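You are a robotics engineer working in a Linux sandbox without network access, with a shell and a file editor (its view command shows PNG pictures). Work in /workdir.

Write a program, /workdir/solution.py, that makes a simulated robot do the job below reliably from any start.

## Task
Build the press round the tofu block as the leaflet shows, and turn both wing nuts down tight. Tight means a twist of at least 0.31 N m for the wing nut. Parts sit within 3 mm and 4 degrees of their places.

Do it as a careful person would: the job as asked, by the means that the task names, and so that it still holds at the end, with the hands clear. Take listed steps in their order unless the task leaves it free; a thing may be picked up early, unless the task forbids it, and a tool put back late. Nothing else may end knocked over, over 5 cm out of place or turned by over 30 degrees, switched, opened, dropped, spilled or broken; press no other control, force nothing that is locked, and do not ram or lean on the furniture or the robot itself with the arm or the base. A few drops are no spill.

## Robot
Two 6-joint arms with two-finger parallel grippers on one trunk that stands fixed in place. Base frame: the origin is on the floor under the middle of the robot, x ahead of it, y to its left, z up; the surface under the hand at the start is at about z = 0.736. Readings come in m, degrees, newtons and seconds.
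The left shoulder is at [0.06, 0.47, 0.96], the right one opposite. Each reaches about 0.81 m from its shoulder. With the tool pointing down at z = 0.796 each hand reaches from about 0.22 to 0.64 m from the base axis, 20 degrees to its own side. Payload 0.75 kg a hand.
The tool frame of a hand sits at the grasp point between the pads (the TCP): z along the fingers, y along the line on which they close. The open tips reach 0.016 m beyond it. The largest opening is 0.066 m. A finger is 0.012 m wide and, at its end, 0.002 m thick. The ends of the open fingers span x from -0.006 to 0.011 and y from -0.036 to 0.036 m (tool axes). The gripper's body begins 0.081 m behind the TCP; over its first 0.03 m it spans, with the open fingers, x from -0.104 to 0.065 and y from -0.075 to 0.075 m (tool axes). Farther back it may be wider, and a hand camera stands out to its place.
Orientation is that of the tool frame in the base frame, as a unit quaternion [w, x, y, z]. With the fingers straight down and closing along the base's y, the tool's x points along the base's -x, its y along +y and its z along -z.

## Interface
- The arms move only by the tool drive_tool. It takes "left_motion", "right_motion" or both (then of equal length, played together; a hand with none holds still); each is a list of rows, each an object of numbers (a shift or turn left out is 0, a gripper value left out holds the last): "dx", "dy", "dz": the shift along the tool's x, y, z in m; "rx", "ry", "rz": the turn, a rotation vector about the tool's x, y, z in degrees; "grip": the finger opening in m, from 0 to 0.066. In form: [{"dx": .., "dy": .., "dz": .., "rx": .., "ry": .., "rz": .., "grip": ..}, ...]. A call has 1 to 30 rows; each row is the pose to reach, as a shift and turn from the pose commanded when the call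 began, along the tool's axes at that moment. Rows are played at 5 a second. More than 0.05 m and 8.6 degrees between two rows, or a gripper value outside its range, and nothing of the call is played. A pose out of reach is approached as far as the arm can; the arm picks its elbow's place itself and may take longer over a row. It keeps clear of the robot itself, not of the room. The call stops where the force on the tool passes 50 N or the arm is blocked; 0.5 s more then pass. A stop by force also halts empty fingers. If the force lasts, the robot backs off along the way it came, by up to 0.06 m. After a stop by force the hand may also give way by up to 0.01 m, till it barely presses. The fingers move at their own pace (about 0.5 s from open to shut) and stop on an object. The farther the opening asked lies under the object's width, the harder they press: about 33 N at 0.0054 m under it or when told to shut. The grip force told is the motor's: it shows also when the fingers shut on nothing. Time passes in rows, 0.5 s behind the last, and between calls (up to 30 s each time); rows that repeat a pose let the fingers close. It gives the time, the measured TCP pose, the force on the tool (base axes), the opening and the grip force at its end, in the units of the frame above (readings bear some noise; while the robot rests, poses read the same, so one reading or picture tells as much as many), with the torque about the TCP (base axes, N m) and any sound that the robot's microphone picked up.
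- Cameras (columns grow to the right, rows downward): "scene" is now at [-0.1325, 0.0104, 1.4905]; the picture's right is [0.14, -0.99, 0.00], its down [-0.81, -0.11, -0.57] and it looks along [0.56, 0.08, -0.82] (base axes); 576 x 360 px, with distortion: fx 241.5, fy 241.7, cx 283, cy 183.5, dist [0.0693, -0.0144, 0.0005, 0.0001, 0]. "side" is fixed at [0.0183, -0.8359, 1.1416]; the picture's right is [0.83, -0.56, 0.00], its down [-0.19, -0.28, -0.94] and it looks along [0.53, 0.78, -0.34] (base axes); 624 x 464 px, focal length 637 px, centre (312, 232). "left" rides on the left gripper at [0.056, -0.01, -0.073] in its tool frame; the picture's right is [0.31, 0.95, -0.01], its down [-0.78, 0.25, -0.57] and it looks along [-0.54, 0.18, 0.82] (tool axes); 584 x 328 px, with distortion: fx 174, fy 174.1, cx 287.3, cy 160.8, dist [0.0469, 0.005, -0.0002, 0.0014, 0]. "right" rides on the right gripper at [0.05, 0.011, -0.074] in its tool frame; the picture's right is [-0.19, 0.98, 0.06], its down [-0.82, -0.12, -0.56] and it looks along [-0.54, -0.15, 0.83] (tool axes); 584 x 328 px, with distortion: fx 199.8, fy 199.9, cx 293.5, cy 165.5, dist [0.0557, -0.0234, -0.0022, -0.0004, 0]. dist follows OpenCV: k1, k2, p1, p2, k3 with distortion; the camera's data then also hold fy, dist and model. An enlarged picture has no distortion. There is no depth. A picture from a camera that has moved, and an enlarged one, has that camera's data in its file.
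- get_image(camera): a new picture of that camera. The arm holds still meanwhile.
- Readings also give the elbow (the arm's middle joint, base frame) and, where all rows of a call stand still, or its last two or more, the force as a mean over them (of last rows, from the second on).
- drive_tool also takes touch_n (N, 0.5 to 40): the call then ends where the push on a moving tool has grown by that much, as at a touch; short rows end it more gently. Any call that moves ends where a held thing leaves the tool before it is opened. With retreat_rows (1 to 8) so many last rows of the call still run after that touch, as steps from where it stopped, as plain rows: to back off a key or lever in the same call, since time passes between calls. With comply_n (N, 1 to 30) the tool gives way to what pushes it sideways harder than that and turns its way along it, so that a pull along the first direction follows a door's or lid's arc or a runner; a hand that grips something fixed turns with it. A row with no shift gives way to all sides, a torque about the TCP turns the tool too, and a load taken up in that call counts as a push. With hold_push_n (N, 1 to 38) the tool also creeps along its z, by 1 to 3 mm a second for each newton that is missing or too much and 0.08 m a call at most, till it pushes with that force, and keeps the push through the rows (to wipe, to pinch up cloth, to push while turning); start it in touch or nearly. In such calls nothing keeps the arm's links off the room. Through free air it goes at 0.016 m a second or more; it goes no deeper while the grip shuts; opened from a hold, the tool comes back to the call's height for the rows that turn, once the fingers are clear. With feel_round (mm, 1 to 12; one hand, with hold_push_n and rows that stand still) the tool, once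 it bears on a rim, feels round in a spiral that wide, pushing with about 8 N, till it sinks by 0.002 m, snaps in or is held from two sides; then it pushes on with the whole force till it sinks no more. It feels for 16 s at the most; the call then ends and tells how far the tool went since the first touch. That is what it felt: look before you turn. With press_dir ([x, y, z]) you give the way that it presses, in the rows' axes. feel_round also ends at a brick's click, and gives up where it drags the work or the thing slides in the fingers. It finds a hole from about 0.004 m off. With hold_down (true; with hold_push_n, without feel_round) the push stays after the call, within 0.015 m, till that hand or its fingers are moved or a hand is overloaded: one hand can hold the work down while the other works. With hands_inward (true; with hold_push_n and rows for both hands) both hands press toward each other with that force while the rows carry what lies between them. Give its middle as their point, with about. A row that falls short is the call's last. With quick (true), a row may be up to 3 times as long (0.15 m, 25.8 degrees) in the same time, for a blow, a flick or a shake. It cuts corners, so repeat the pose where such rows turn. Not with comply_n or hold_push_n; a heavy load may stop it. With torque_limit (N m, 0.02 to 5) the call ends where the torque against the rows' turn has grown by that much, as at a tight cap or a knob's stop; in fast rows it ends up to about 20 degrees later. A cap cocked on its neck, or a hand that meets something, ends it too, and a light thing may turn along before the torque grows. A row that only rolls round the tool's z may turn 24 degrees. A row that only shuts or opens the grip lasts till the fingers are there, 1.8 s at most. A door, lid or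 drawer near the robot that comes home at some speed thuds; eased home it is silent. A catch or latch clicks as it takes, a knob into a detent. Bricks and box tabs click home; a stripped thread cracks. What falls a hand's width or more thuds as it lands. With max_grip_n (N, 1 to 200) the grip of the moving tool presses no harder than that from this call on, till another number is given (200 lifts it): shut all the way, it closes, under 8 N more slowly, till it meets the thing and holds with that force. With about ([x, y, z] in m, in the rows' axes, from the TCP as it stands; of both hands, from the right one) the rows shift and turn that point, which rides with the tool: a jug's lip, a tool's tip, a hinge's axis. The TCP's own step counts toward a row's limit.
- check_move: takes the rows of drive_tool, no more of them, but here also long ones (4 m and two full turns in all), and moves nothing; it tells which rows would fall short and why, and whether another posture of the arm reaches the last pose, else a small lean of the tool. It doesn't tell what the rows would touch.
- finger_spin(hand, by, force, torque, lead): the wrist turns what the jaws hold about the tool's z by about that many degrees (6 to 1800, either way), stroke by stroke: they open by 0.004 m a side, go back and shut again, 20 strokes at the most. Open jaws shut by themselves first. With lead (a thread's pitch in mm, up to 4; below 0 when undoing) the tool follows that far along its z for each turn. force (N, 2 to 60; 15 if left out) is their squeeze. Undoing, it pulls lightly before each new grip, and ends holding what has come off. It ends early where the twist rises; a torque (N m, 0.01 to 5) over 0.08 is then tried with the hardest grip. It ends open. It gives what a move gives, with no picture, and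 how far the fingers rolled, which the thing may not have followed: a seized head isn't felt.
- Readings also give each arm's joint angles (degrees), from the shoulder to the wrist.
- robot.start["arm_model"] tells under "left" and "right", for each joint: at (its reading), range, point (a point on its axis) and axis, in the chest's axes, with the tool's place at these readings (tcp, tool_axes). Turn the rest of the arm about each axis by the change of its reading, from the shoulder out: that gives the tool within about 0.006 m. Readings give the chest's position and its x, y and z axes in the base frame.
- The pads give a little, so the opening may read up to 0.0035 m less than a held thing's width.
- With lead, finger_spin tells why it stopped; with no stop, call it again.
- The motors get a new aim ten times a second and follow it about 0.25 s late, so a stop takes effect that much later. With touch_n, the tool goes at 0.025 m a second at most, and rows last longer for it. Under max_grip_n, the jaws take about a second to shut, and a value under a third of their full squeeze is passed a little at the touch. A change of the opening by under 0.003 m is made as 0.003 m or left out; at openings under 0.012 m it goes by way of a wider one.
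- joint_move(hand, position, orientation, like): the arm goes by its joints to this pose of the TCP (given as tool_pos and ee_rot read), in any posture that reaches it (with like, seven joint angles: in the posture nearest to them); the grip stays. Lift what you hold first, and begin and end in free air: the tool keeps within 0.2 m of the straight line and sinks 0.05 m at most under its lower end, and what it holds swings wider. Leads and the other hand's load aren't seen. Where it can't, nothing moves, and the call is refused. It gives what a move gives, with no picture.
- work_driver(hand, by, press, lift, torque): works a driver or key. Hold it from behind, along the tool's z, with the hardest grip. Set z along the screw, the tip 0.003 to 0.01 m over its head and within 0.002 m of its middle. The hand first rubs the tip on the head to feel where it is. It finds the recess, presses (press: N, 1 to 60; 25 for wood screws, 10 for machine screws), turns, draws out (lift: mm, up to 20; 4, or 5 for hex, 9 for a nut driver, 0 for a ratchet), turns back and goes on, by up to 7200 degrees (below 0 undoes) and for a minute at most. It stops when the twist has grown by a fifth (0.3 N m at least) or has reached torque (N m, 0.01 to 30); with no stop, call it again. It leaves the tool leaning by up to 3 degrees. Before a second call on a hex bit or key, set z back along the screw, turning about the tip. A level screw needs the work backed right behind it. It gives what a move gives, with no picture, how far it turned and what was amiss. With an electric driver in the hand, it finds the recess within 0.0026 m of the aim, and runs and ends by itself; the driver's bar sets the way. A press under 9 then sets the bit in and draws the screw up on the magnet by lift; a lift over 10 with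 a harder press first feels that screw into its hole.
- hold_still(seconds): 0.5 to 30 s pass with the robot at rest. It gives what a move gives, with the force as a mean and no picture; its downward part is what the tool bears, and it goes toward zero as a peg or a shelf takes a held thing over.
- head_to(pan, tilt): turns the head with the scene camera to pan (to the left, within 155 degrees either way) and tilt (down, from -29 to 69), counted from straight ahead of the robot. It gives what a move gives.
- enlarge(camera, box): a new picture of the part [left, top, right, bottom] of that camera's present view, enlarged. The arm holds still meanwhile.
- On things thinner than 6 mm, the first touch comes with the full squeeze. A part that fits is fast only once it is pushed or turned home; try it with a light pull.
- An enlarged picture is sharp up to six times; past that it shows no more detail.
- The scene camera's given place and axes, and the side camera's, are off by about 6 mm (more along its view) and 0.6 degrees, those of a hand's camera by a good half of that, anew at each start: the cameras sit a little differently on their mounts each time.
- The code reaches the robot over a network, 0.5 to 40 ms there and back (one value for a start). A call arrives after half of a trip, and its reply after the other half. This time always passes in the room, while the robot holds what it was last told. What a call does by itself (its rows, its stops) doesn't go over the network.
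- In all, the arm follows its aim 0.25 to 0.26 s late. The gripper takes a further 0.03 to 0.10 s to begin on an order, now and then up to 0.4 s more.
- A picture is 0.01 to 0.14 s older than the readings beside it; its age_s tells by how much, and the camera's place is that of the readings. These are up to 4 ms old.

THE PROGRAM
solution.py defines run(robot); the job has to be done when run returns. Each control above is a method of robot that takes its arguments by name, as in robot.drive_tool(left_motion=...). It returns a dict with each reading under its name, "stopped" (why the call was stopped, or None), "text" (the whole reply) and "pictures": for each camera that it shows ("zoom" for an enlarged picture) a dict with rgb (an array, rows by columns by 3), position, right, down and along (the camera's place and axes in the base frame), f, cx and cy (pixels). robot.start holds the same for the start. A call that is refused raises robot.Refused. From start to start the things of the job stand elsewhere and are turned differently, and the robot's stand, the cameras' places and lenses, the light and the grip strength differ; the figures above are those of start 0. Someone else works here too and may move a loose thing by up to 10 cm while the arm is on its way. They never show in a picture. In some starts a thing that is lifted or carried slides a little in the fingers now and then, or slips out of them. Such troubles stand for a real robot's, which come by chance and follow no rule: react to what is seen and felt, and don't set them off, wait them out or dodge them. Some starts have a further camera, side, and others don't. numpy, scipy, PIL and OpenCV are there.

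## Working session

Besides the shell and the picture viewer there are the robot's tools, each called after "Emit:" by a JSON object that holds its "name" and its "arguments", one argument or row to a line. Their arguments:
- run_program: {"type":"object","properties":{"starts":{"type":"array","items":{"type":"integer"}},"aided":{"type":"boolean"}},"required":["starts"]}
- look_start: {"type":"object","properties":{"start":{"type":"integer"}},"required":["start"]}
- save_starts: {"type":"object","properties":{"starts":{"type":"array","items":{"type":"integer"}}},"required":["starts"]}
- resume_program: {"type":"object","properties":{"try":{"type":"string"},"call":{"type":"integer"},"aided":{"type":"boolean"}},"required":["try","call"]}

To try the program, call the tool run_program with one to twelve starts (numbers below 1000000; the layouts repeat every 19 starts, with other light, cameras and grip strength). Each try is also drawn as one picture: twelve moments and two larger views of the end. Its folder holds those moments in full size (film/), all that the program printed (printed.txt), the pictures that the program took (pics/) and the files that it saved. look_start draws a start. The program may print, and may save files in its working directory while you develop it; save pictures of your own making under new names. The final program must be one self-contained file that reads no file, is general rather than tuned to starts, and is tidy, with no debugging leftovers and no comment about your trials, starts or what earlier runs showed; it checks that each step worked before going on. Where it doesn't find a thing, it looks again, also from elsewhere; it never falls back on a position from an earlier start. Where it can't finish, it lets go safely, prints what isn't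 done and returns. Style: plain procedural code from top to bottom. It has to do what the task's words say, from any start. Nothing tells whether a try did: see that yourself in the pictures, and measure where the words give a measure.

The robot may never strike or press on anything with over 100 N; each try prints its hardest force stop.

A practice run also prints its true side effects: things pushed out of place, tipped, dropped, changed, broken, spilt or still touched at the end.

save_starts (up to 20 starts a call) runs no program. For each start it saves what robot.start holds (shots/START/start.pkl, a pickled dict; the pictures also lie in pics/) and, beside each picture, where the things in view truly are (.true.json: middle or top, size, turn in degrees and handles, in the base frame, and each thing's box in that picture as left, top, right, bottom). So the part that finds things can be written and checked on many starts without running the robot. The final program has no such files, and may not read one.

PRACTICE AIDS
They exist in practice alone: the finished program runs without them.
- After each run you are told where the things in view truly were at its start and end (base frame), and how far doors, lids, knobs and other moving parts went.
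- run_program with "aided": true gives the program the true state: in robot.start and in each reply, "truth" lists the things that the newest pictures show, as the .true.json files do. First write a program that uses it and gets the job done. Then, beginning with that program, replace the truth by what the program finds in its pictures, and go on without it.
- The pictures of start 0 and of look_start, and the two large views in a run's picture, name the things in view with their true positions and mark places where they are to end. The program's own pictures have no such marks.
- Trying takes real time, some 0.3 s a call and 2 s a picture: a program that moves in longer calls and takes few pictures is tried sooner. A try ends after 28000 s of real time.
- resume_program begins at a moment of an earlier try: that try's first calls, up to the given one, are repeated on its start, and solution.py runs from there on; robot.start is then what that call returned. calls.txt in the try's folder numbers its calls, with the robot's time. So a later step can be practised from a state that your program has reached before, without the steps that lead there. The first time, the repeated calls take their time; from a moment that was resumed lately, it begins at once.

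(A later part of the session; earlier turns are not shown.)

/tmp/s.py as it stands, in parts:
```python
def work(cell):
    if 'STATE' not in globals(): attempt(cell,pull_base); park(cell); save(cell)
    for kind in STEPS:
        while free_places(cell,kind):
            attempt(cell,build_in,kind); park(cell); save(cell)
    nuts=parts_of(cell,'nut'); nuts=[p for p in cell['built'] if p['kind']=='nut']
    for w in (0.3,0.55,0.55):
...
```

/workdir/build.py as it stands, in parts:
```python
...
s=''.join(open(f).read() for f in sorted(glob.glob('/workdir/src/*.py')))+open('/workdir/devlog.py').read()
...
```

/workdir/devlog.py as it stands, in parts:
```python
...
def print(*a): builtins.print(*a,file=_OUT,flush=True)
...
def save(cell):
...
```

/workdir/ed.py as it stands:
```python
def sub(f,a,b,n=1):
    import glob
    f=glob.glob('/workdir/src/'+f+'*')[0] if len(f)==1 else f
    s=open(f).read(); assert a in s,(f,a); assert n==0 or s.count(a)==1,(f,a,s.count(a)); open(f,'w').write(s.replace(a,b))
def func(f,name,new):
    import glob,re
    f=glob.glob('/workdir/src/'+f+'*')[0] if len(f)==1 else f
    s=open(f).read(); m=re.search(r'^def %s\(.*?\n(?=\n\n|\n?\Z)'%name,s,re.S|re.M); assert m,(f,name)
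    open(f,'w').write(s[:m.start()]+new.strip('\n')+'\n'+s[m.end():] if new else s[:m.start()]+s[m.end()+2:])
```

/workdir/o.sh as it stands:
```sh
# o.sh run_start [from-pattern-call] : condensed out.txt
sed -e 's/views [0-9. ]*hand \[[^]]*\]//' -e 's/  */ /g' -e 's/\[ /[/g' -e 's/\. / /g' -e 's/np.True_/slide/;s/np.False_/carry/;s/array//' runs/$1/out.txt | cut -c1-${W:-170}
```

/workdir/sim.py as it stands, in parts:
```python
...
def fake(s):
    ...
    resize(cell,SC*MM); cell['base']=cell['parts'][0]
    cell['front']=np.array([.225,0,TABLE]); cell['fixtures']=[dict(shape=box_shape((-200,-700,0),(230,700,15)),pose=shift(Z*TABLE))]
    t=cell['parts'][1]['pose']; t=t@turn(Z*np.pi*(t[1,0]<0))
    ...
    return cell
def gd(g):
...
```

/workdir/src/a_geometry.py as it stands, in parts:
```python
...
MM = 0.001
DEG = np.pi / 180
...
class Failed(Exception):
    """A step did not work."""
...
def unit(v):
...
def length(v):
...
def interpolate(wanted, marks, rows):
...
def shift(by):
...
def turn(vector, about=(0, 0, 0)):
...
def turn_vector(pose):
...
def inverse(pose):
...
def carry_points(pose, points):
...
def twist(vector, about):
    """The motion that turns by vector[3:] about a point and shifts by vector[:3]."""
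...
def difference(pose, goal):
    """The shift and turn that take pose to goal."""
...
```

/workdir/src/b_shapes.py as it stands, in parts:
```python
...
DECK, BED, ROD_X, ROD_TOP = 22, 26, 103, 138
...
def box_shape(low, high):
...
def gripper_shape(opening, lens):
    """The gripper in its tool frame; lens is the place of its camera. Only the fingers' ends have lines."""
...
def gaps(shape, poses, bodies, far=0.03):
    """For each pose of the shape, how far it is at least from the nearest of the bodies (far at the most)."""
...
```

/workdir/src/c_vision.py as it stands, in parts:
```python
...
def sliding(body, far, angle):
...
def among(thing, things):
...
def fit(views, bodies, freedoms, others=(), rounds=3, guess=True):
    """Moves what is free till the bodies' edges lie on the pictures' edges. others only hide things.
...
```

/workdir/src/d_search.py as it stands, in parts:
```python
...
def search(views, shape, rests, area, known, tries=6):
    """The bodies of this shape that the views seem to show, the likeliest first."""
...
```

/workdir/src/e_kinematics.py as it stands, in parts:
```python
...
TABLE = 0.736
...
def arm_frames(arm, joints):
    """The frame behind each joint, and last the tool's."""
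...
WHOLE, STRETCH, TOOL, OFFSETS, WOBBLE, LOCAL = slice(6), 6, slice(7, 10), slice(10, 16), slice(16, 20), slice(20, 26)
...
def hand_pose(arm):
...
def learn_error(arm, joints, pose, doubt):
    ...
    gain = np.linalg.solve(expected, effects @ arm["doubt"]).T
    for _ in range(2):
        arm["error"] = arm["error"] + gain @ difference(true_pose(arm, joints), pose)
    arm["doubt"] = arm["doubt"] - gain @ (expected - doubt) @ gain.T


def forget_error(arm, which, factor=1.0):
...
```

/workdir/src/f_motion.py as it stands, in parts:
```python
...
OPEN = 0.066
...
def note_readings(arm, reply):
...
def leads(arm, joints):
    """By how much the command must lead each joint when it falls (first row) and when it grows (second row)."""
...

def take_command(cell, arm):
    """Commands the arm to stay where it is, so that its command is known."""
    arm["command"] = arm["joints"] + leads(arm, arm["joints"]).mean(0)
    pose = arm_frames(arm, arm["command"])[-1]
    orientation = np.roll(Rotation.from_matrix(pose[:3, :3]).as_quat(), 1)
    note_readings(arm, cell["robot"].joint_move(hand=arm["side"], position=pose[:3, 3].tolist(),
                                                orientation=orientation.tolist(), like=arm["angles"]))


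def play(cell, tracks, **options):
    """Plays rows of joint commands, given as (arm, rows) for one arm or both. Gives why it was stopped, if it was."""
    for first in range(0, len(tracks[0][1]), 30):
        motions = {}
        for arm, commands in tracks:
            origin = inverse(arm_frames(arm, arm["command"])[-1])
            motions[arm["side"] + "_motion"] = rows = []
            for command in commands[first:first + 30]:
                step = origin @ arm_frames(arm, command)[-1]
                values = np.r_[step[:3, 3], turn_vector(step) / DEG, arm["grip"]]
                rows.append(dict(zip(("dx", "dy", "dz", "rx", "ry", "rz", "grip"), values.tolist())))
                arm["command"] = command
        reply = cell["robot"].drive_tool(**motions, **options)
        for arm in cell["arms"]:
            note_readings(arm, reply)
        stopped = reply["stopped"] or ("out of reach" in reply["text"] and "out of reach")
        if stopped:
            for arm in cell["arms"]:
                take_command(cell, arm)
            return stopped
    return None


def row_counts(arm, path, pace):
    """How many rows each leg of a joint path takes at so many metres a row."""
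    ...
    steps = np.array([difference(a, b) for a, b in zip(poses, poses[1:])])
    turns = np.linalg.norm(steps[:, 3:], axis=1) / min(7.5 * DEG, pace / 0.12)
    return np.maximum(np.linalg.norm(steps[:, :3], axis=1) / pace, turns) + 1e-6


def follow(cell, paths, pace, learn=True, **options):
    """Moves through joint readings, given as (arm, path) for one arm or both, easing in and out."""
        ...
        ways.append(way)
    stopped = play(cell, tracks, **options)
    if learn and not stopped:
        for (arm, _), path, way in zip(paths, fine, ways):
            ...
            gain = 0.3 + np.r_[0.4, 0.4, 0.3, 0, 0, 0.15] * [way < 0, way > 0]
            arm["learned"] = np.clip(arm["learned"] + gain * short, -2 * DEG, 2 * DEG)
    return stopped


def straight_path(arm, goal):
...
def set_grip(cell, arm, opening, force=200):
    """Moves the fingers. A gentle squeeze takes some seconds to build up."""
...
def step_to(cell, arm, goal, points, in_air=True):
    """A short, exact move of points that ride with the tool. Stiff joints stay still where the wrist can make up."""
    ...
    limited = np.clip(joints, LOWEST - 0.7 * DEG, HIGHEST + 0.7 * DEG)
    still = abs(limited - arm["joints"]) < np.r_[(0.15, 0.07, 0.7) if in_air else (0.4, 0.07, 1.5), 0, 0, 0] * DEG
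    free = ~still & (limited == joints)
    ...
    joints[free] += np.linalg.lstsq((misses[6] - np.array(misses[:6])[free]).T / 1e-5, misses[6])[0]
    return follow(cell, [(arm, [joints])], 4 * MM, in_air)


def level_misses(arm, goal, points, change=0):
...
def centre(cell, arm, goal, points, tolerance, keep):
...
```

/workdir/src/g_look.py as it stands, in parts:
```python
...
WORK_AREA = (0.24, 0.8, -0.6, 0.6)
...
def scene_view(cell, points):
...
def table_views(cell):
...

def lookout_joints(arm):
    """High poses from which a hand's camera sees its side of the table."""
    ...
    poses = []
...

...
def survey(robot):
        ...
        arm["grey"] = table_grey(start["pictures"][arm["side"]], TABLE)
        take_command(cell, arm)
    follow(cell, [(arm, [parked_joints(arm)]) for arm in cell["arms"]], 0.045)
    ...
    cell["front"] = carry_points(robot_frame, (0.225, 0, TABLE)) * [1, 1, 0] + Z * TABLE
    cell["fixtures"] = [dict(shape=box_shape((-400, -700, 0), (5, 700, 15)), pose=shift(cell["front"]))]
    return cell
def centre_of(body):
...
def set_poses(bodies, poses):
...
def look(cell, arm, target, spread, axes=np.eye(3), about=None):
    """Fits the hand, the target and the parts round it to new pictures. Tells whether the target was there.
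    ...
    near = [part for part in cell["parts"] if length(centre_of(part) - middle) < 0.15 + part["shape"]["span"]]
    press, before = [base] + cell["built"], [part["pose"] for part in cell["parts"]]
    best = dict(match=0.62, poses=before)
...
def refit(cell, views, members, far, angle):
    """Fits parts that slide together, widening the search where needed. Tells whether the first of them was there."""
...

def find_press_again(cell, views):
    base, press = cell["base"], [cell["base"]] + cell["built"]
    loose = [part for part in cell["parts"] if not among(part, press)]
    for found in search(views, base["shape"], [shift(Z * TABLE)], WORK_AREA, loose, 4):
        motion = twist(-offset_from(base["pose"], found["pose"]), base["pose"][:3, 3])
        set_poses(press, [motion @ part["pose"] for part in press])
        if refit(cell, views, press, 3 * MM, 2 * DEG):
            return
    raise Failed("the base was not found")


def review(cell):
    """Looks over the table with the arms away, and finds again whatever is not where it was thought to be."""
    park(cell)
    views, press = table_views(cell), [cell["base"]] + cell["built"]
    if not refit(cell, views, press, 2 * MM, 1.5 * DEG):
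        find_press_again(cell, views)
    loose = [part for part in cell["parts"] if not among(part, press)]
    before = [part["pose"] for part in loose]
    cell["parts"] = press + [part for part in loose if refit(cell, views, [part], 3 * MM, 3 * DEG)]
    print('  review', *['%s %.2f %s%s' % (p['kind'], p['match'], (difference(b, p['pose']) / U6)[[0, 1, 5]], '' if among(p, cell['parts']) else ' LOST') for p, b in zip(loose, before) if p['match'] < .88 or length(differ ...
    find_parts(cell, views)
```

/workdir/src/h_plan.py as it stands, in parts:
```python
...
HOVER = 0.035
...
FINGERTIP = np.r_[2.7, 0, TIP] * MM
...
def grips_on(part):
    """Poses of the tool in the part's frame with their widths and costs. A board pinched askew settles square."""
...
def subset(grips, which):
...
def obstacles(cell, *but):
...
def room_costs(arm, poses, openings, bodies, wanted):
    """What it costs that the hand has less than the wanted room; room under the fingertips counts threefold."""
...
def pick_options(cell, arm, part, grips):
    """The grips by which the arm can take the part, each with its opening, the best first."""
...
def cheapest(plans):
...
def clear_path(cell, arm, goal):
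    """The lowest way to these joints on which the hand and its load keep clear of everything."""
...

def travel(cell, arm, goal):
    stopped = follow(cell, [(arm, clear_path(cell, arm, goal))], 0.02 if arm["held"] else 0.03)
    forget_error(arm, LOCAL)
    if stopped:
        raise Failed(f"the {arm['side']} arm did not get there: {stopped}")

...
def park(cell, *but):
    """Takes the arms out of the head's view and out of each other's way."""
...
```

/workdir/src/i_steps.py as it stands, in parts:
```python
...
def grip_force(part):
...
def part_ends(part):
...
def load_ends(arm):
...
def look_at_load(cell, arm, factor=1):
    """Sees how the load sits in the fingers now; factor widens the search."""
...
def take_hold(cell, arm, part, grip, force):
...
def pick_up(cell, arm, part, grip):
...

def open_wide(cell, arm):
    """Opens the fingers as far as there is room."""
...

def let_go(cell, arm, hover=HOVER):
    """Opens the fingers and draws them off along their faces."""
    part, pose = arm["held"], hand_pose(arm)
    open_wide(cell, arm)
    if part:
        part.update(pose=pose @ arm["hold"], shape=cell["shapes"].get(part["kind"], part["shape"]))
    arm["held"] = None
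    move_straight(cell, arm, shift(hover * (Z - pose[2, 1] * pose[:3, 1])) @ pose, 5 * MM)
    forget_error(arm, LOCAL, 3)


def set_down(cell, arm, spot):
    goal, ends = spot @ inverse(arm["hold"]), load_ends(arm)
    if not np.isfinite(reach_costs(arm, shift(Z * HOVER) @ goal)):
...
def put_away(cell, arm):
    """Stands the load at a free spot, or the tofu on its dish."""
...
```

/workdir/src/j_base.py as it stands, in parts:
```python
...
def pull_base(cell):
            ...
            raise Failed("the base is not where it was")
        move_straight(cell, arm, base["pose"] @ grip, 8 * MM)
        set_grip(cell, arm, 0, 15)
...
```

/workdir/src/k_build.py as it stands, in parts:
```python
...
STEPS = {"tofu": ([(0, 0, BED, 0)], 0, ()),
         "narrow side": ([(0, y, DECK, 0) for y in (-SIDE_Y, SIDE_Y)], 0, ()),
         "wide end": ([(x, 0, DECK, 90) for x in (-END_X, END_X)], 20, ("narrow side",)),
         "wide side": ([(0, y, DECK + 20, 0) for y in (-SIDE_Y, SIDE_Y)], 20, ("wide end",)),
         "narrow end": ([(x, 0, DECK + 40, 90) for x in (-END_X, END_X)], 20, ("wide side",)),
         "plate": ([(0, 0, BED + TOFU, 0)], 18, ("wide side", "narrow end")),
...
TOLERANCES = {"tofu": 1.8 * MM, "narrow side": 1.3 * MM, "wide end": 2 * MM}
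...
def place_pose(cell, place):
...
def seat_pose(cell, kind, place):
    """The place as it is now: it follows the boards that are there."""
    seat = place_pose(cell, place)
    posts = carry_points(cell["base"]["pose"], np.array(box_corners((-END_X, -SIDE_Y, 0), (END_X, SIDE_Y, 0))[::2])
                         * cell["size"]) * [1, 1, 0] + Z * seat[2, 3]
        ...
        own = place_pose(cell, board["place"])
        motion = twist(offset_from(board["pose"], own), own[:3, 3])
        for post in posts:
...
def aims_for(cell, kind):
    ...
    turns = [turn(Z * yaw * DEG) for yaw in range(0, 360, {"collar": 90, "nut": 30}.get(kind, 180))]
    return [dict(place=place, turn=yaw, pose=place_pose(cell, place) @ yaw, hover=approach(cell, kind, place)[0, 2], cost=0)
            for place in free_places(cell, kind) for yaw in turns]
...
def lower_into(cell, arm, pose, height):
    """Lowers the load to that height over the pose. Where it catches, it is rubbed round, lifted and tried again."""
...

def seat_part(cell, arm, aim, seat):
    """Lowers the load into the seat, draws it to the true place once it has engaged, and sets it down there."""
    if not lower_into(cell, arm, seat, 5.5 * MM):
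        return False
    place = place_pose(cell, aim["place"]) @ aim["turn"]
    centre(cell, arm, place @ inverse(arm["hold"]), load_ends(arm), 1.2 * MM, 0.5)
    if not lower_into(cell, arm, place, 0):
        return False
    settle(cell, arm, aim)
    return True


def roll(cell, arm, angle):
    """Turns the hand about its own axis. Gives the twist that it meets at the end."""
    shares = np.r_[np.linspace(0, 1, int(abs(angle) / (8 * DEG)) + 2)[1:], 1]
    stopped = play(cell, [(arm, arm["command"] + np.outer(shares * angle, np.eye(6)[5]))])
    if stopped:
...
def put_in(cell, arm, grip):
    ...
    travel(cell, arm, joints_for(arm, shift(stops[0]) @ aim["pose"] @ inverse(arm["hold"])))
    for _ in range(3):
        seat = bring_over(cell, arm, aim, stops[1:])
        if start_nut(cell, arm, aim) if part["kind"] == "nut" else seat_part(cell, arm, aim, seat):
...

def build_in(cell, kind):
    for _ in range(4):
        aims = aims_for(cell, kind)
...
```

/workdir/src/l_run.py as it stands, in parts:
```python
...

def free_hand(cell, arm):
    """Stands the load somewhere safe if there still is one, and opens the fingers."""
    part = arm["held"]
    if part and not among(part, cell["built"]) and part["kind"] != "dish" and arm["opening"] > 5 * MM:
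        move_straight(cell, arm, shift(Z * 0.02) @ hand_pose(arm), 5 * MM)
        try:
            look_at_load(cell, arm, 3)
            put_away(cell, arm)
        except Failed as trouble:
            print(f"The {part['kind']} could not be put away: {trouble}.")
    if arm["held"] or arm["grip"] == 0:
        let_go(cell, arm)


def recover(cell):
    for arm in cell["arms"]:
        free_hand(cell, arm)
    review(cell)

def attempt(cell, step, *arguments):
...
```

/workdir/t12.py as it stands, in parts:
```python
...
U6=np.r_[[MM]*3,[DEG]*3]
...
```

Emit:
{"name": "run_program", "arguments": {
  "starts": [2],
  "aided": true
}}

```text
start 2: the program ran to its end; ended at 298 s after 249 calls; force stops 0; side effects: none; picture: runs/022_start2/film.png
truly, at the start (base frame, m): press base middle [0.456, -0.023, 0.799], turned -90.0 degrees; tofu block middle [0.61, -0.089, 0.756], turned 83.0 degrees; narrow side board middle [0.397, 0.241, 0.743], turned -80.0 degrees; narrow side board middle [0.499, 0.255, 0.743], turned -100.0 degrees; wide end board middle [0.379, -0.238, 0.752], turned -19.0 degrees; wide end board middle [0.491, -0.262, 0.752], turned 12.0 degrees; wide side board middle [0.57, 0.228, 0.752], turned -77.0 degrees; wide side board middle [0.633, 0.193, 0.752], turned -93.0 degrees; narrow end board middle [0.497, -0.348, 0.743], turned -9.0 degrees; narrow end board middle [0.37, -0.39, 0.743], turned 21.0 degrees; pressing plate middle [0.618, -0.271, 0.749], turned -92.0 degrees; cross bar middle [0.667, 0.14, 0.742], turned -96.0 degrees; press collar middle [0.486, 0.398, 0.738], turned -73.0 degrees; press collar middle [0.675, 0.36, 0.738], turned -86.0 degrees; wing nut middle [0.47, -0.447, 0.743], turned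 -65.0 degrees; wing nut middle [0.753, -0.348, 0.743], turned -31.0 degrees
truly, at the end (base frame, m): press base middle [0.456, -0.023, 0.799], turned -90.0 degrees; tofu block middle [0.61, -0.089, 0.756], turned 83.0 degrees; narrow side board middle [0.397, 0.241, 0.743], turned -80.0 degrees; narrow side board middle [0.499, 0.255, 0.743], turned -100.0 degrees; wide end board middle [0.379, -0.238, 0.752], turned -19.0 degrees; wide end board middle [0.491, -0.262, 0.752], turned 12.0 degrees; wide side board middle [0.57, 0.228, 0.752], turned -77.0 degrees; wide side board middle [0.633, 0.193, 0.752], turned -93.0 degrees; narrow end board middle [0.497, -0.348, 0.743], turned -9.0 degrees; narrow end board middle [0.37, -0.39, 0.743], turned 21.0 degrees; pressing plate middle [0.618, -0.271, 0.749], turned -92.0 degrees; cross bar middle [0.667, 0.14, 0.742], turned -96.0 degrees; press collar middle [0.486, 0.398, 0.738], turned -73.0 degrees; press collar middle [0.675, 0.36, 0.738], turned -86.0 degrees; wing nut middle [0.47, -0.447, 0.743], turned -65.0 degrees; wing nut middle [0.753, -0.348, 0.743], turned -31.0 degrees
```

```bash
cd /workdir; cat > /tmp/t.py <<'EOF'
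from sim import *
import re
R=pickle.load(open('runs/022_start2/keep.pkl','rb')); print(len(R),R[0][-1][:150]); 
sh=gripper_shape(.02,np.r_[.055,0,-.073]); last=None
print([r[-1][:260] for r in R if 'short by' in r[-1]][0])
for side,spin,tilt,lean,flip,y,z,P,t in R:
    if side!='left': continue
    m=re.search(r'rows? (\d+)',t) if 'short' in t or 'meet' in t else None
    k=(spin,tilt,lean,flip)
    if k!=last: print('\n',k,'x_tool.x %.1f'%P[0][0,0],end=': ')
    last=k
    if m:
        p=P[int(m.group(1))-1]; c=carry_points(p,sh['corners']); i=c[:,0].argmin(); print('y%.2f z%.2f tip %.3f (%.3f %.2f)'%(y,z,carry_points(p,FINGERTIP)[0],c[i,0],c[i,2]),end=' | ')
    else: print('-',end=' | ')
EOF
python /tmp/t.py | cut -c1-260
```

```text
188 every row is in reach
left hand would fall short: row 29 (row 29: the arm would meet the robot's body; short by 0.003 m and 0.0 degrees; no clear posture reaches the last pose from here; it does with the tool turned by [-11.0, 11.0, 0.0] degrees about the base axes)

 (0, 0, 0, 0) x_tool.x -1.0: - | - | - | y0.20 z0.74 tip 0.230 (0.158 0.86) | y0.30 z0.74 tip 0.230 (0.158 0.86) | 
 (0, 0, 0, 180) x_tool.x 1.0: - | - | - | - | - | 
 (0, -12, 0, 0) x_tool.x -1.0: - | - | - | y0.20 z0.74 tip 0.255 (0.161 0.84) | y0.30 z0.74 tip 0.255 (0.161 0.84) | 
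 (0, -12, 0, 180) x_tool.x 1.0: - | - | - | y0.20 z0.74 tip 0.300 (0.154 0.85) | y0.30 z0.74 tip 0.300 (0.154 0.85) | 
 (0, -24, 0, 0) x_tool.x -0.9: y0.04 z0.77 tip 0.270 (0.158 0.84) | y0.11 z0.77 tip 0.270 (0.158 0.84) | - | y0.20 z0.74 tip 0.270 (0.158 0.82) | - | 
 (0, -24, 0, 180) x_tool.x 0.9: y0.04 z0.77 tip 0.320 (0.156 0.84) | y0.11 z0.77 tip 0.320 (0.156 0.84) | - | y0.20 z0.74 tip 0.335 (0.171 0.82) | y0.30 z0.74 tip 0.335 (0.171 0.82) | 
 (0, -34, 0, 0) x_tool.x -0.8: y0.04 z0.77 tip 0.280 (0.150 0.93) | y0.11 z0.77 tip 0.280 (0.150 0.93) | - | y0.20 z0.74 tip 0.280 (0.150 0.91) | 
 (0, -34, 0, 180) x_tool.x 0.8: y0.04 z0.77 tip 0.345 (0.171 0.81) | y0.11 z0.77 tip 0.345 (0.171 0.81) | - | y0.20 z0.74 tip 0.345 (0.171 0.79) | 
 (0, -48, 0, 0) x_tool.x -0.7: y0.04 z0.77 tip 0.285 (0.120 0.89) | y0.11 z0.77 tip 0.285 (0.120 0.89) | y0.11 z0.81 tip 0.285 (0.120 0.93) | y0.20 z0.74 tip 0.325 (0.160 0.87) | 
 (0, -48, 0, 180) x_tool.x 0.7: y0.04 z0.77 tip 0.350 (0.167 0.87) | y0.11 z0.77 tip 0.350 (0.167 0.87) | y0.11 z0.81 tip 0.350 (0.167 0.91) | y0.20 z0.74 tip 0.345 (0.162 0.85) | 
 (90, 0, 0, 0) x_tool.x -0.0: y0.04 z0.77 tip 0.230 (0.155 0.89) | y0.11 z0.77 tip 0.230 (0.155 0.89) | - | y0.20 z0.74 tip 0.250 (0.175 0.86) | y0.30 z0.74 tip 0.245 (0.170 0.86) | 
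 (90, 0, 0, 180) x_tool.x 0.0: y0.04 z0.77 tip 0.230 (0.155 0.89) | y0.11 z0.77 tip 0.230 (0.155 0.89) | - | y0.20 z0.74 tip 0.250 (0.175 0.86) | y0.30 z0.74 tip 0.245 (0.170 0.86) | 
 (90, 0, 15, 0) x_tool.x -0.0: - | - | - | - | y0.30 z0.74 tip 0.255 (0.152 0.84) | 
 (90, 0, 15, 180) x_tool.x 0.0: y0.04 z0.77 tip 0.250 (0.147 0.86) | y0.11 z0.77 tip 0.250 (0.147 0.86) | y0.11 z0.81 tip 0.235 (0.132 0.90) | y0.20 z0.74 tip 0.275 (0.172 0.84) | y0.30 z0.74 tip 0.275 (0.172 0.84) | 
 (90, 0, 30, 0) x_tool.x -0.0: y0.04 z0.77 tip 0.305 (0.182 0.83) | y0.11 z0.77 tip 0.350 (0.227 0.83) | y0.11 z0.81 tip 0.305 (0.182 0.87) | y0.20 z0.74 tip 0.370 (0.247 0.81) | 
 (90, 0, 30, 180) x_tool.x 0.0: y0.04 z0.77 tip 0.295 (0.172 0.83) | y0.11 z0.77 tip 0.295 (0.172 0.83) | y0.11 z0.81 tip 0.255 (0.132 0.87) | y0.20 z0.74 tip 0.295 (0.172 0.81) | 
 (90, 24, 0, 0) x_tool.x -0.0: y0.04 z0.77 tip 0.235 (0.160 0.87) | y0.11 z0.77 tip 0.235 (0.160 0.87) | - | y0.20 z0.74 tip 0.250 (0.175 0.84) | - | 
 (90, 24, 0, 180) x_tool.x 0.0: y0.04 z0.77 tip 0.235 (0.160 0.89) | y0.11 z0.77 tip 0.235 (0.160 0.89) | - | y0.20 z0.74 tip 0.250 (0.175 0.86) | - | 
 (90, -24, 0, 0) x_tool.x -0.0: y0.04 z0.77 tip 0.235 (0.160 0.89) | y0.11 z0.77 tip 0.235 (0.160 0.89) | - | y0.20 z0.74 tip 0.250 (0.175 0.86) | y0.30 z0.74 tip 0.245 (0.170 0.86) | 
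 (90, -24, 0, 180) x_tool.x 0.0: y0.04 z0.77 tip 0.230 (0.155 0.87) | y0.11 z0.77 tip 0.235 (0.160 0.87) | - | y0.20 z0.74 tip 0.250 (0.175 0.84) | y0.30 z0.74 tip 0.245 (0.170 0.84) | 
```

```bash
cd /workdir; ./o.sh 021_start3 | awk '/PLAN narrow side/{f=1} f' | head -24; python jl.py 021_start3 left 108 126 | head -20
```

```text
PLAN narrow side 0.8 left at [82 -0 13.] tilt 0 lean 12 w12 o20 
 [122] look narrow side m 0.99/266 moved [-0.2 0.1 0 0 0 0 ]
 centre [0.9 0 -0.7 -0 0.2 -0 ] 0.8
 sink 3.0 [-0.2 -0.8 4.1 0.3 0.7 0.1]
 sink 0.5 [1.6 -1.3 3.8 0.1 0.2 -0.1]
 centre [1.6 -1.3 3.8 0.1 0.2 -0.1] 2.0
 centre [-0.2 0.1 4.4 0.5 0.8 -0.3] 0.5
Trouble: the fingers did not get round the narrow side.
 review
PLAN narrow side 0.8 left at [82 -0 13.] tilt 0 lean 12 w12 o20 
 [134] look narrow side m 0.99/267 moved [-0.2 0.3 0 0 0 -0 ]
 centre [2.1 -1.2 1.1 0.1 -0.1 0.1] 2.4
 centre [-0.3 -0.6 0.2 0.2 0.3 0 ] 0.7
 sink 1.3 [0.6 -0.1 3.5 0.4 0.2 -0.4]
 sink -1.2 [0.5 0.1 0.2 0.4 0.1 -0.3]
 centre [0.5 0.1 0.2 0.4 0.1 -0.3] 0.5
 pick miss [-0.5 -0.1 -0.2 -0.4 -0.1 0.3] opening 10.9 of 11.565369655398628
 [143] look narrow side m 0.98/248 moved [-0.2 0.4 0.3 -0.1 0.1 -0.1]
 aim (0, -35, 22, 0) 0.014124657595638307
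 [146] look narrow side m 0.98/248 moved [-0.1 -0.1 -0.1 0 -0.3 -0.1]
 centre [0.9 -1.3 -0.6 -0.3 -0.4 -0 ] 1.8
 [151] look narrow side m 0.93/217 moved [-0 -0.1 0.1 0.3 -0.3 0 ]
 centre [0.7 1.2 -0.7 0 -0.2 0.2] 1.7
 centre [-0.6 0.1 -0.4 -0.2 0.1 0.1] 0.6
110  3 dc [ 0.00  0.00 -0.00 -0.03  0.42] dq [ 0.06 -0.00  0.35 -0.21 -0.46] c-q [ 0.26 -0.52 -0.89 -0.07  0.70 -0.04]
111  3 dc [ 0.00  0.00 -0.00 -0.06  0.37] dq [ 0.06 -0.02  0.03 -0.11  0.84] c-q [ 0.20 -0.50 -0.92 -0.02  0.23 -0.03]
112  3 dc [ 0.00  0.00  0.00 -0.14 -0.48] dq [-0.01  0.05 -0.09 -0.00 -0.31] c-q [ 0.21 -0.55 -0.83 -0.15  0.06  0.02]
113  4 dc [ 0.00  0.00  0.00  0.00  0.00] dq [ 0.01  0.17 -0.18 -0.00  0.25] c-q [ 0.20 -0.72 -0.66 -0.15 -0.19  0.02]
114 16 dc [ 0.27 -6.00 -2.20  0.58  6.79] dq [ 0.22 -4.23 -2.26  0.60  6.96] c-q [ 0.25 -2.49 -0.59 -0.17 -0.36 -0.01]
117 30 dc [ 94.47 -63.25  58.10   7.83  18.82] dq [ 94.44 -64.88  57.60   7.62  18.48] c-q [ 0.28 -0.86 -0.09  0.04 -0.02 -0.07]
118  2 dc [ 0.00  0.00  0.00  0.00  0.00] dq [ 0.00 -0.07  0.11  0.00 -0.02] c-q [ 0.28 -0.80 -0.21  0.04 -0.00 -0.07]
120 19 dc [-51.85  53.58 -26.78  -8.62 -18.36] dq [-51.04  53.14 -26.18  -8.39 -18.22] c-q [-0.52 -0.35 -0.81 -0.20 -0.14 -0.38]
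123  9 dc [-0.30  2.10 -0.00 -0.18 -2.18] dq [-0.37  2.22 -0.10 -0.23 -2.20] c-q [-0.46 -0.47 -0.71 -0.14 -0.11  0.02]
124  7 dc [-0.00  1.46 -0.00 -0.24 -1.14] dq [-0.17  1.34 -0.02 -0.18 -1.36] c-q [-0.28 -0.35 -0.70 -0.20  0.11  0.25]
125  5 dc [ 0.00  0.00  0.00  0.55  0.28] dq [-0.02  0.26 -0.11  0.19  0.41] c-q [-0.26 -0.61 -0.58  0.16 -0.01 -0.29]
126  5 dc [ 0.00  0.00  0.00  0.04 -0.19] dq [-0.02  0.04 -0.06 -0.01 -0.46] c-q [-0.25 -0.64 -0.52  0.21  0.25  0.01]
```

```bash
cd /workdir; cat > /tmp/e.py <<'EOF'
from ed import *
sub('f','np.r_[(0.15, 0.07, 0.7) if in_air else (0.4, 0.07, 1.5), 0, 0, 0]','np.r_[(0.15, 0, 0.7) if in_air else (0.4, 0, 1.5), 0, 0, 0]')
sub('f','''    return follow(cell, [(arm, [joints])], 4 * MM, in_air)''','''    if abs(joints[1] - arm["joints"][1]) < 0.07 * DEG:
        joints[1] = arm["joints"][1]
    return follow(cell, [(arm, [joints])], 4 * MM, in_air)''')
func('f','take_command','''
def take_command(cell, arm):
    """Commands the arm to stay where it is, so that its command is known."""
    arm["command"] = arm["joints"] + leads(arm, arm["joints"]).mean(0)
    pose = arm_frames(arm, arm["command"])[-1]
    orientation = np.roll(Rotation.from_matrix(pose[:3, :3]).as_quat(), 1)
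    try:
        note_readings(arm, cell["robot"].joint_move(hand=arm["side"], position=pose[:3, 3].tolist(),
                                                    orientation=orientation.tolist(), like=arm["angles"]))
    except cell["robot"].Refused:
        arm["command"] = arm["joints"]
''')
func('f','play','''
def play(cell, tracks, **options):
    """Plays rows of joint commands, given as (arm, rows) for one arm or both. Rows that are too long are split."""
    tracks = [(arm, np.r_[[arm["command"]], commands]) for arm, commands in tracks]
    marks = np.r_[0, np.cumsum(np.ceil(np.max([row_counts(arm, commands, 0.048) for arm, commands in tracks], 0)))]
    for first in range(1, int(marks[-1]) + 1, 30):
        motions = {}
        for arm, commands in tracks:
            origin = inverse(arm_frames(arm, arm["command"])[-1])
            motions[arm["side"] + "_motion"] = rows = []
            for command in interpolate(np.arange(first, marks[-1] + 1)[:30], marks, commands):
                step = origin @ arm_frames(arm, command)[-1]
                values = np.r_[step[:3, 3], turn_vector(step) / DEG, arm["grip"]]
                rows.append(dict(zip(("dx", "dy", "dz", "rx", "ry", "rz", "grip"), values.tolist())))
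                arm["command"] = command
        reply = cell["robot"].drive_tool(**motions, **options)
        for arm in cell["arms"]:
            note_readings(arm, reply)
        if reply["stopped"] or "out of reach" in reply["text"]:
            for arm in cell["arms"]:
                take_command(cell, arm)
            raise Failed(reply["stopped"] or "a hand could not reach its aim")
''')
sub('f','min(7.5 * DEG, pace / 0.12)','min(7.5 * DEG + 0.2 * pace, pace / 0.12)')
sub('f','''    stopped = play(cell, tracks, **options)
    if learn and not stopped:''','''    play(cell, tracks)
    if learn:''')
sub('f','''-2 * DEG, 2 * DEG)
    return stopped
''','''-2 * DEG, 2 * DEG)
''')
sub('f','def follow(cell, paths, pace, learn=True, **options):','def follow(cell, paths, pace, learn=True):')
func('f','move_straight','''
def move_straight(cell, arm, goal, pace):
    follow(cell, [(arm, straight_path(arm, goal))], pace)
''')
sub('f','    return follow(cell, [(arm, [joints])], 4 * MM, in_air)','    follow(cell, [(arm, [joints])], 4 * MM, in_air)')
func('h','travel','''
def travel(cell, arm, goal):
    follow(cell, [(arm, clear_path(cell, arm, goal))], 0.02 if arm["held"] else 0.03)
    forget_error(arm, LOCAL)
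''')
sub('g','''    cell["fixtures"] = [dict(shape=box_shape((-400, -700, 0), (5, 700, 15)), pose=shift(cell["front"]))]''',
'''    cell["fixtures"] = [dict(shape=box_shape((-400, -700, 0), corner), pose=shift(cell["front"]))
                        for corner in ((5, 700, 15), (-44, 700, 140))]''')
sub('sim.py','''cell['fixtures']=[dict(shape=box_shape((-200,-700,0),(230,700,15)),pose=shift(Z*TABLE))]''','''cell['fixtures']=[dict(shape=box_shape((-200,-700,0),c),pose=shift(Z*TABLE)) for c in ((230,700,15),(181,700,140))]''')
func('i','open_wide','')
func('i','let_go','''
def let_go(cell, arm, hover=HOVER):
    """Opens the fingers as far as there is room, and draws them off along their faces."""
    part, pose = arm["held"], hand_pose(arm)
    if part:
        part.update(pose=pose @ arm["hold"], shape=cell["shapes"].get(part["kind"], part["shape"]))
    openings = np.clip(arm["opening"] + np.r_[9, 26, 16, 12, 7] * MM, 0.013, OPEN)
    set_grip(cell, arm, openings[room_costs(arm, np.array([pose] * 5), openings, obstacles(cell), 0.012).argmin()])
    arm["held"] = None
    print('      opened', arm['opening'] / MM)
    move_straight(cell, arm, shift(hover * (Z - pose[2, 1] * pose[:3, 1])) @ pose, 5 * MM)
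    forget_error(arm, LOCAL, 3)
''')
func('k','approach','''
def outward(cell, place):
    return cell["base"]["pose"][:3, :3] @ unit(np.r_[place[:2], 0])


def approach(cell, kind, place):
    """The shifts from a seat at which a part stops on its way in. The lowest boards come down wide of the tofu."""
    entry = STEPS[kind][1]
    stops = [(52, 9), (entry + 10, 4)] if place[2] == DECK else [(entry + 18, 0), (entry + 9, 0)]
    return np.array(stops + [(entry + 3, 0)]) @ [Z, outward(cell, place)] * cell["size"]
''')
sub('k','''    """The place as it is now: it follows the boards that are there."""
    seat = place_pose(cell, place)
''','''    """Where a part is lowered. This follows the boards that are there; the first boards land clear of the bed."""
    seat = shift(outward(cell, place) * 2 * MM * (kind == "narrow side")) @ place_pose(cell, place)
''')
func('k','seat_part','''
def seat_part(cell, arm, aim, seat):
    """Lowers the load into the seat, draws it to the true place once it has engaged, and sets it down there."""
    if STEPS[arm["held"]["kind"]][2]:
        if not lower_into(cell, arm, seat, 5.5 * MM):
            return False
        seat = place_pose(cell, aim["place"]) @ aim["turn"]
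        centre(cell, arm, seat @ inverse(arm["hold"]), load_ends(arm), 1.2 * MM, 0.5)
    if not lower_into(cell, arm, seat, 0):
        return False
    settle(cell, arm, aim["place"])
    return True
''')
func('k','settle','''
def settle(cell, arm, place):
    """Slides the load, which rests on its seat, exactly into its place and lets go. Checks that it sits there."""
    part = arm["held"]
    kind = part["kind"]
    if kind in TOLERANCES:
        look_at_load(cell, arm)
        goal = turned_like(place_pose(cell, place), part["pose"]) @ inverse(arm["hold"])
        if abs(level_misses(arm, goal, load_ends(arm))).max() > 3.5 * MM:
            step_to(cell, arm, goal, load_ends(arm), False)
        centre(cell, arm, goal, load_ends(arm), 0.45 * TOLERANCES[kind], 1)
    let_go(cell, arm, 0.055)
    if not look(cell, arm, part, np.r_[[1.5 * MM] * 3, 2 * DEG, DEG, DEG], part["pose"][:3, :3]):
        raise Failed(f"the {kind} is not in its place")
    seat = place_pose(cell, place)
    offset = offset_from(part["pose"], seat)
    print('   PLACED', kind, offset / U6)
    if carry_points(part["pose"], part_ends(part))[:, 2].max() > seat[2, 3] + 3 * MM or length(offset[:3]) > 0.015:
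        raise Failed(f"the {kind} does not sit down in its place")
    part.update(place=place, pose=twist(offset * [1, 1, 0, 0, 0, 1], seat[:3, 3]) @ seat)
''')
func('a','offset_from','''
def turned_like(seat, pose):
    """The seat, turned end for end if the pose is."""
    return seat @ turn(Z * np.pi * (pose[:3, 0] @ seat[:3, 0] < 0))


def offset_from(pose, seat):
    return difference(turned_like(seat, pose), pose)
''')
sub('k','def build_in(cell, kind):\n','''def astray(cell, part):
    """How far the farther end of a built part is from its place."""
    seat, ends = turned_like(place_pose(cell, part["place"]), part["pose"]), part_ends(part)
    return np.linalg.norm(carry_points(part["pose"], ends) - carry_points(seat, ends), axis=1).max()


def best_grip(cell, part, which):
    """The best plan for taking the part where it is by a grip with that property."""
    grips, plans = grips_on(part), []
    for arm in cell["arms"]:
        options = pick_options(cell, arm, part, subset(grips, grips[which]))
        plans += [dict(cost=cost, arm=arm, grip=subset(options, 0)) for cost in options["cost"][:1]]
    return cheapest(plans)


def straighten(cell):
    """Measures the press, and sets right the lowest parts for as long as nothing holds them in their places."""
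    for lap in range(4):
        inspect(cell)
        print('  INSPECT', *['%s %.2f %s' % (p['kind'][::7], p['match'], (offset_from(p['pose'], place_pose(cell, p['place'])) / U6)[[0, 1, 5]]) for p in cell['built']])
        movable = cell["built"][:3] if len(cell["built"]) < 5 else cell["built"][:1] * (len(cell["built"]) == 5)
        strays = [part for part in movable if astray(cell, part) > TOLERANCES[part["kind"]] * (1 + 0.2 * lap)]
        plan = best_grip(cell, strays[0], "placing") if strays else dict(cost=np.inf)
        if not np.isfinite(plan["cost"]):
            return
        print('ADJUST', strays[0]['kind'], '%.1f' % plan['cost'], plan['arm']['side'], gd(plan['grip']))
        take_hold(cell, plan["arm"], strays[0], plan["grip"], grip_force(strays[0]))
        settle(cell, plan["arm"], strays[0]["place"])


def clear_press(cell):
    """Takes off whatever lies on the press without being in a place."""
    for part in loose_parts(cell):
        if centre_of(part)[2] > TABLE + DECK * MM and gaps(part["shape"], [part["pose"]], press_parts(cell))[0] < 3 * MM:
            plan = best_grip(cell, part, "balanced")
            if not np.isfinite(plan["cost"]):
                raise Failed(f"the {part['kind']} can't be taken off the press")
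            print('CLEAR', part['kind'], '%.1f' % plan['cost'], plan['arm']['side'], gd(plan['grip']))
            pick_up(cell, plan["arm"], part, plan["grip"])
            put_away(cell, plan["arm"])


def build_in(cell, kind):
    clear_press(cell)
    straighten(cell)
''')
sub('k','''    for _ in range(3):
        seat = bring_over''','''    for _ in range(2):
        seat = bring_over''')
sub('g','def lookout_joints(','''def press_parts(cell):
    return [cell["base"]] + cell["built"]


def loose_parts(cell):
    return [part for part in cell["parts"] if not among(part, press_parts(cell))]


def lookout_joints(''')
func('g','find_press_again','''
def find_press_again(cell, views):
    base, press = cell["base"], press_parts(cell)
    for found in search(views, base["shape"], [shift(Z * TABLE)], WORK_AREA, loose_parts(cell), 4):
        motion = turned_like(found["pose"], base["pose"]) @ inverse(base["pose"])
        set_poses(press, [motion @ part["pose"] for part in press])
        if refit(cell, views, press, 3 * MM, 2 * DEG):
            return
    raise Failed("the base was not found")


def inspect(cell):
    """Measures the press part by part, with the arms away."""
    park(cell)
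    base, press = cell["base"], press_parts(cell)
    views = [scene_view(cell, carry_points(base["pose"], 1.1 * base["shape"]["corners"]))]
    if not refit(cell, views, press, 2 * MM, 1.5 * DEG):
        raise Failed("the press is not where it was")
    fit(views, press, [sliding(part, 0.7 * MM, 0.6 * DEG) for part in press], loose_parts(cell))
    for part in cell["built"]:
        if part["match"] < 0.8 and part["seen"] > 40 and not refit(cell, views, [part], 2 * MM, 1.5 * DEG):
            print('  DOUBT', part['kind'], part['match'], part['seen'])
''')
sub('g','''    views, press = table_views(cell), [cell["base"]] + cell["built"]''','''    views, press = table_views(cell), press_parts(cell)''')
sub('g','''    loose = [part for part in cell["parts"] if not among(part, press)]
    before''','''    loose = loose_parts(cell)
    before''')
sub('g','press, before = [base] + cell["built"], ','press, before = press_parts(cell), ')
EOF
python /tmp/e.py; grep -n "stopped" src/*.py; python build.py /tmp/s.py; export ONLY="narrow side,wide end"; (timeout 400 python -u t12.py 0 1 2 3 4 > /tmp/o1 2>&1 &  timeout 400 python -u t12.py 5 6 7 8 > /tmp/o2 2>&1; wait); cut -c1-120 /tmp/o1 /tmp/o2 | grep -v "layout\|wide end 1.1\|side 0.8"
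```

```text
src/f_motion.py:73:        if reply["stopped"] or "out of reach" in reply["text"]:
src/f_motion.py:76:            raise Failed(reply["stopped"] or "a hand could not reach its aim")
src/k_build.py:138:    stopped = play(cell, [(arm, arm["command"] + np.outer(shares * angle, np.eye(6)[5]))])
src/k_build.py:139:    if stopped:
src/k_build.py:140:        raise Failed(f"the {arm['side']} hand could not turn: {stopped}")
   narrow side 0.9 l at [-82.   0.  13.] tilt -0 lean -12 w12 o20 2s place 0.1
   narrow side 1.9 l at [-82.   0.  14.] tilt 0 lean 12 w12 o20 7s place 1.0
   narrow side 1.6 l at [-86.   0.  15.] tilt 0 lean 24 w12 o20 6s place 0.0
   narrow side 2.1 l at [-77.   0.  13.] tilt 0 lean 12 w11 o19 6s place 1.3
   narrow side 1.1 l at [-82.   0.  14.] tilt 0 lean 24 w12 o20 0s place 0.0
   narrow side 1.5 l at [-84.   0.  15.] tilt 0 lean 24 w12 o20 6s place 0.0
   narrow side 1.8 l at [-80.   0.  14.] tilt 0 lean 24 w11 o19 7s place 0.0
   narrow side 1.8 l at [-79.   0.  14.] tilt 0 lean 24 w11 o19 7s place 0.0
   narrow side 0.9 l at [82. -0. 13.] tilt 0 lean 12 w12 o20 2s place 0.1
   narrow side 1.3 l at [82. -0. 14.] tilt -0 lean -24 w12 o20 7s place 0.0
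  aside 0.27925794527640563 [0.43 0.22]
   narrow side 1.6 l at [-79.   0.  14.] tilt 0 lean 24 w11 o19 7s place 0.0
```

```bash
cd /workdir; cat > /tmp/e.py <<'EOF'
from ed import *
sub('k','''    stopped = play(cell, [(arm, arm["command"] + np.outer(shares * angle, np.eye(6)[5]))])
    if stopped:
        raise Failed(f"the {arm['side']} hand could not turn: {stopped}")
''','''    play(cell, [(arm, arm["command"] + np.outer([angle, angle], np.eye(6)[5]))])
''')
sub('k','''    shares = np.r_[np.linspace(0, 1, int(abs(angle) / (8 * DEG)) + 2)[1:], 1]
''','')
func('l','free_hand','''
def free_hand(cell, arm):
    """Stands the load somewhere safe if there still is one, and opens the fingers."""
    part = arm["held"]
    if part and not among(part, cell["built"]) and part["kind"] != "dish":
        set_grip(cell, arm, 0, grip_force(part))
        try:
            if arm["opening"] < 5 * MM:
                raise Failed("it has left the fingers")
            move_straight(cell, arm, shift(Z * 0.02) @ hand_pose(arm), 5 * MM)
            look_at_load(cell, arm, 3)
            put_away(cell, arm)
        except Failed as trouble:
            print(f"The {part['kind']} could not be put away: {trouble}.")
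            cell["parts"], arm["held"] = [other for other in cell["parts"] if other is not part], None
    if arm["held"] or arm["grip"] == 0:
        let_go(cell, arm)
''')
sub('/tmp/s.py','attempt(cell,build_in,kind); park(cell); save(cell)','attempt(cell,build_in,kind); park(cell); save(cell)\n            if time.time()-T0>2400: raise Failed("dev time")')
sub('/tmp/s.py','def work(cell):','T0=time.time()\ndef work(cell):')
EOF
python /tmp/e.py; python build.py /tmp/s.py
```

```text
(no output)
```

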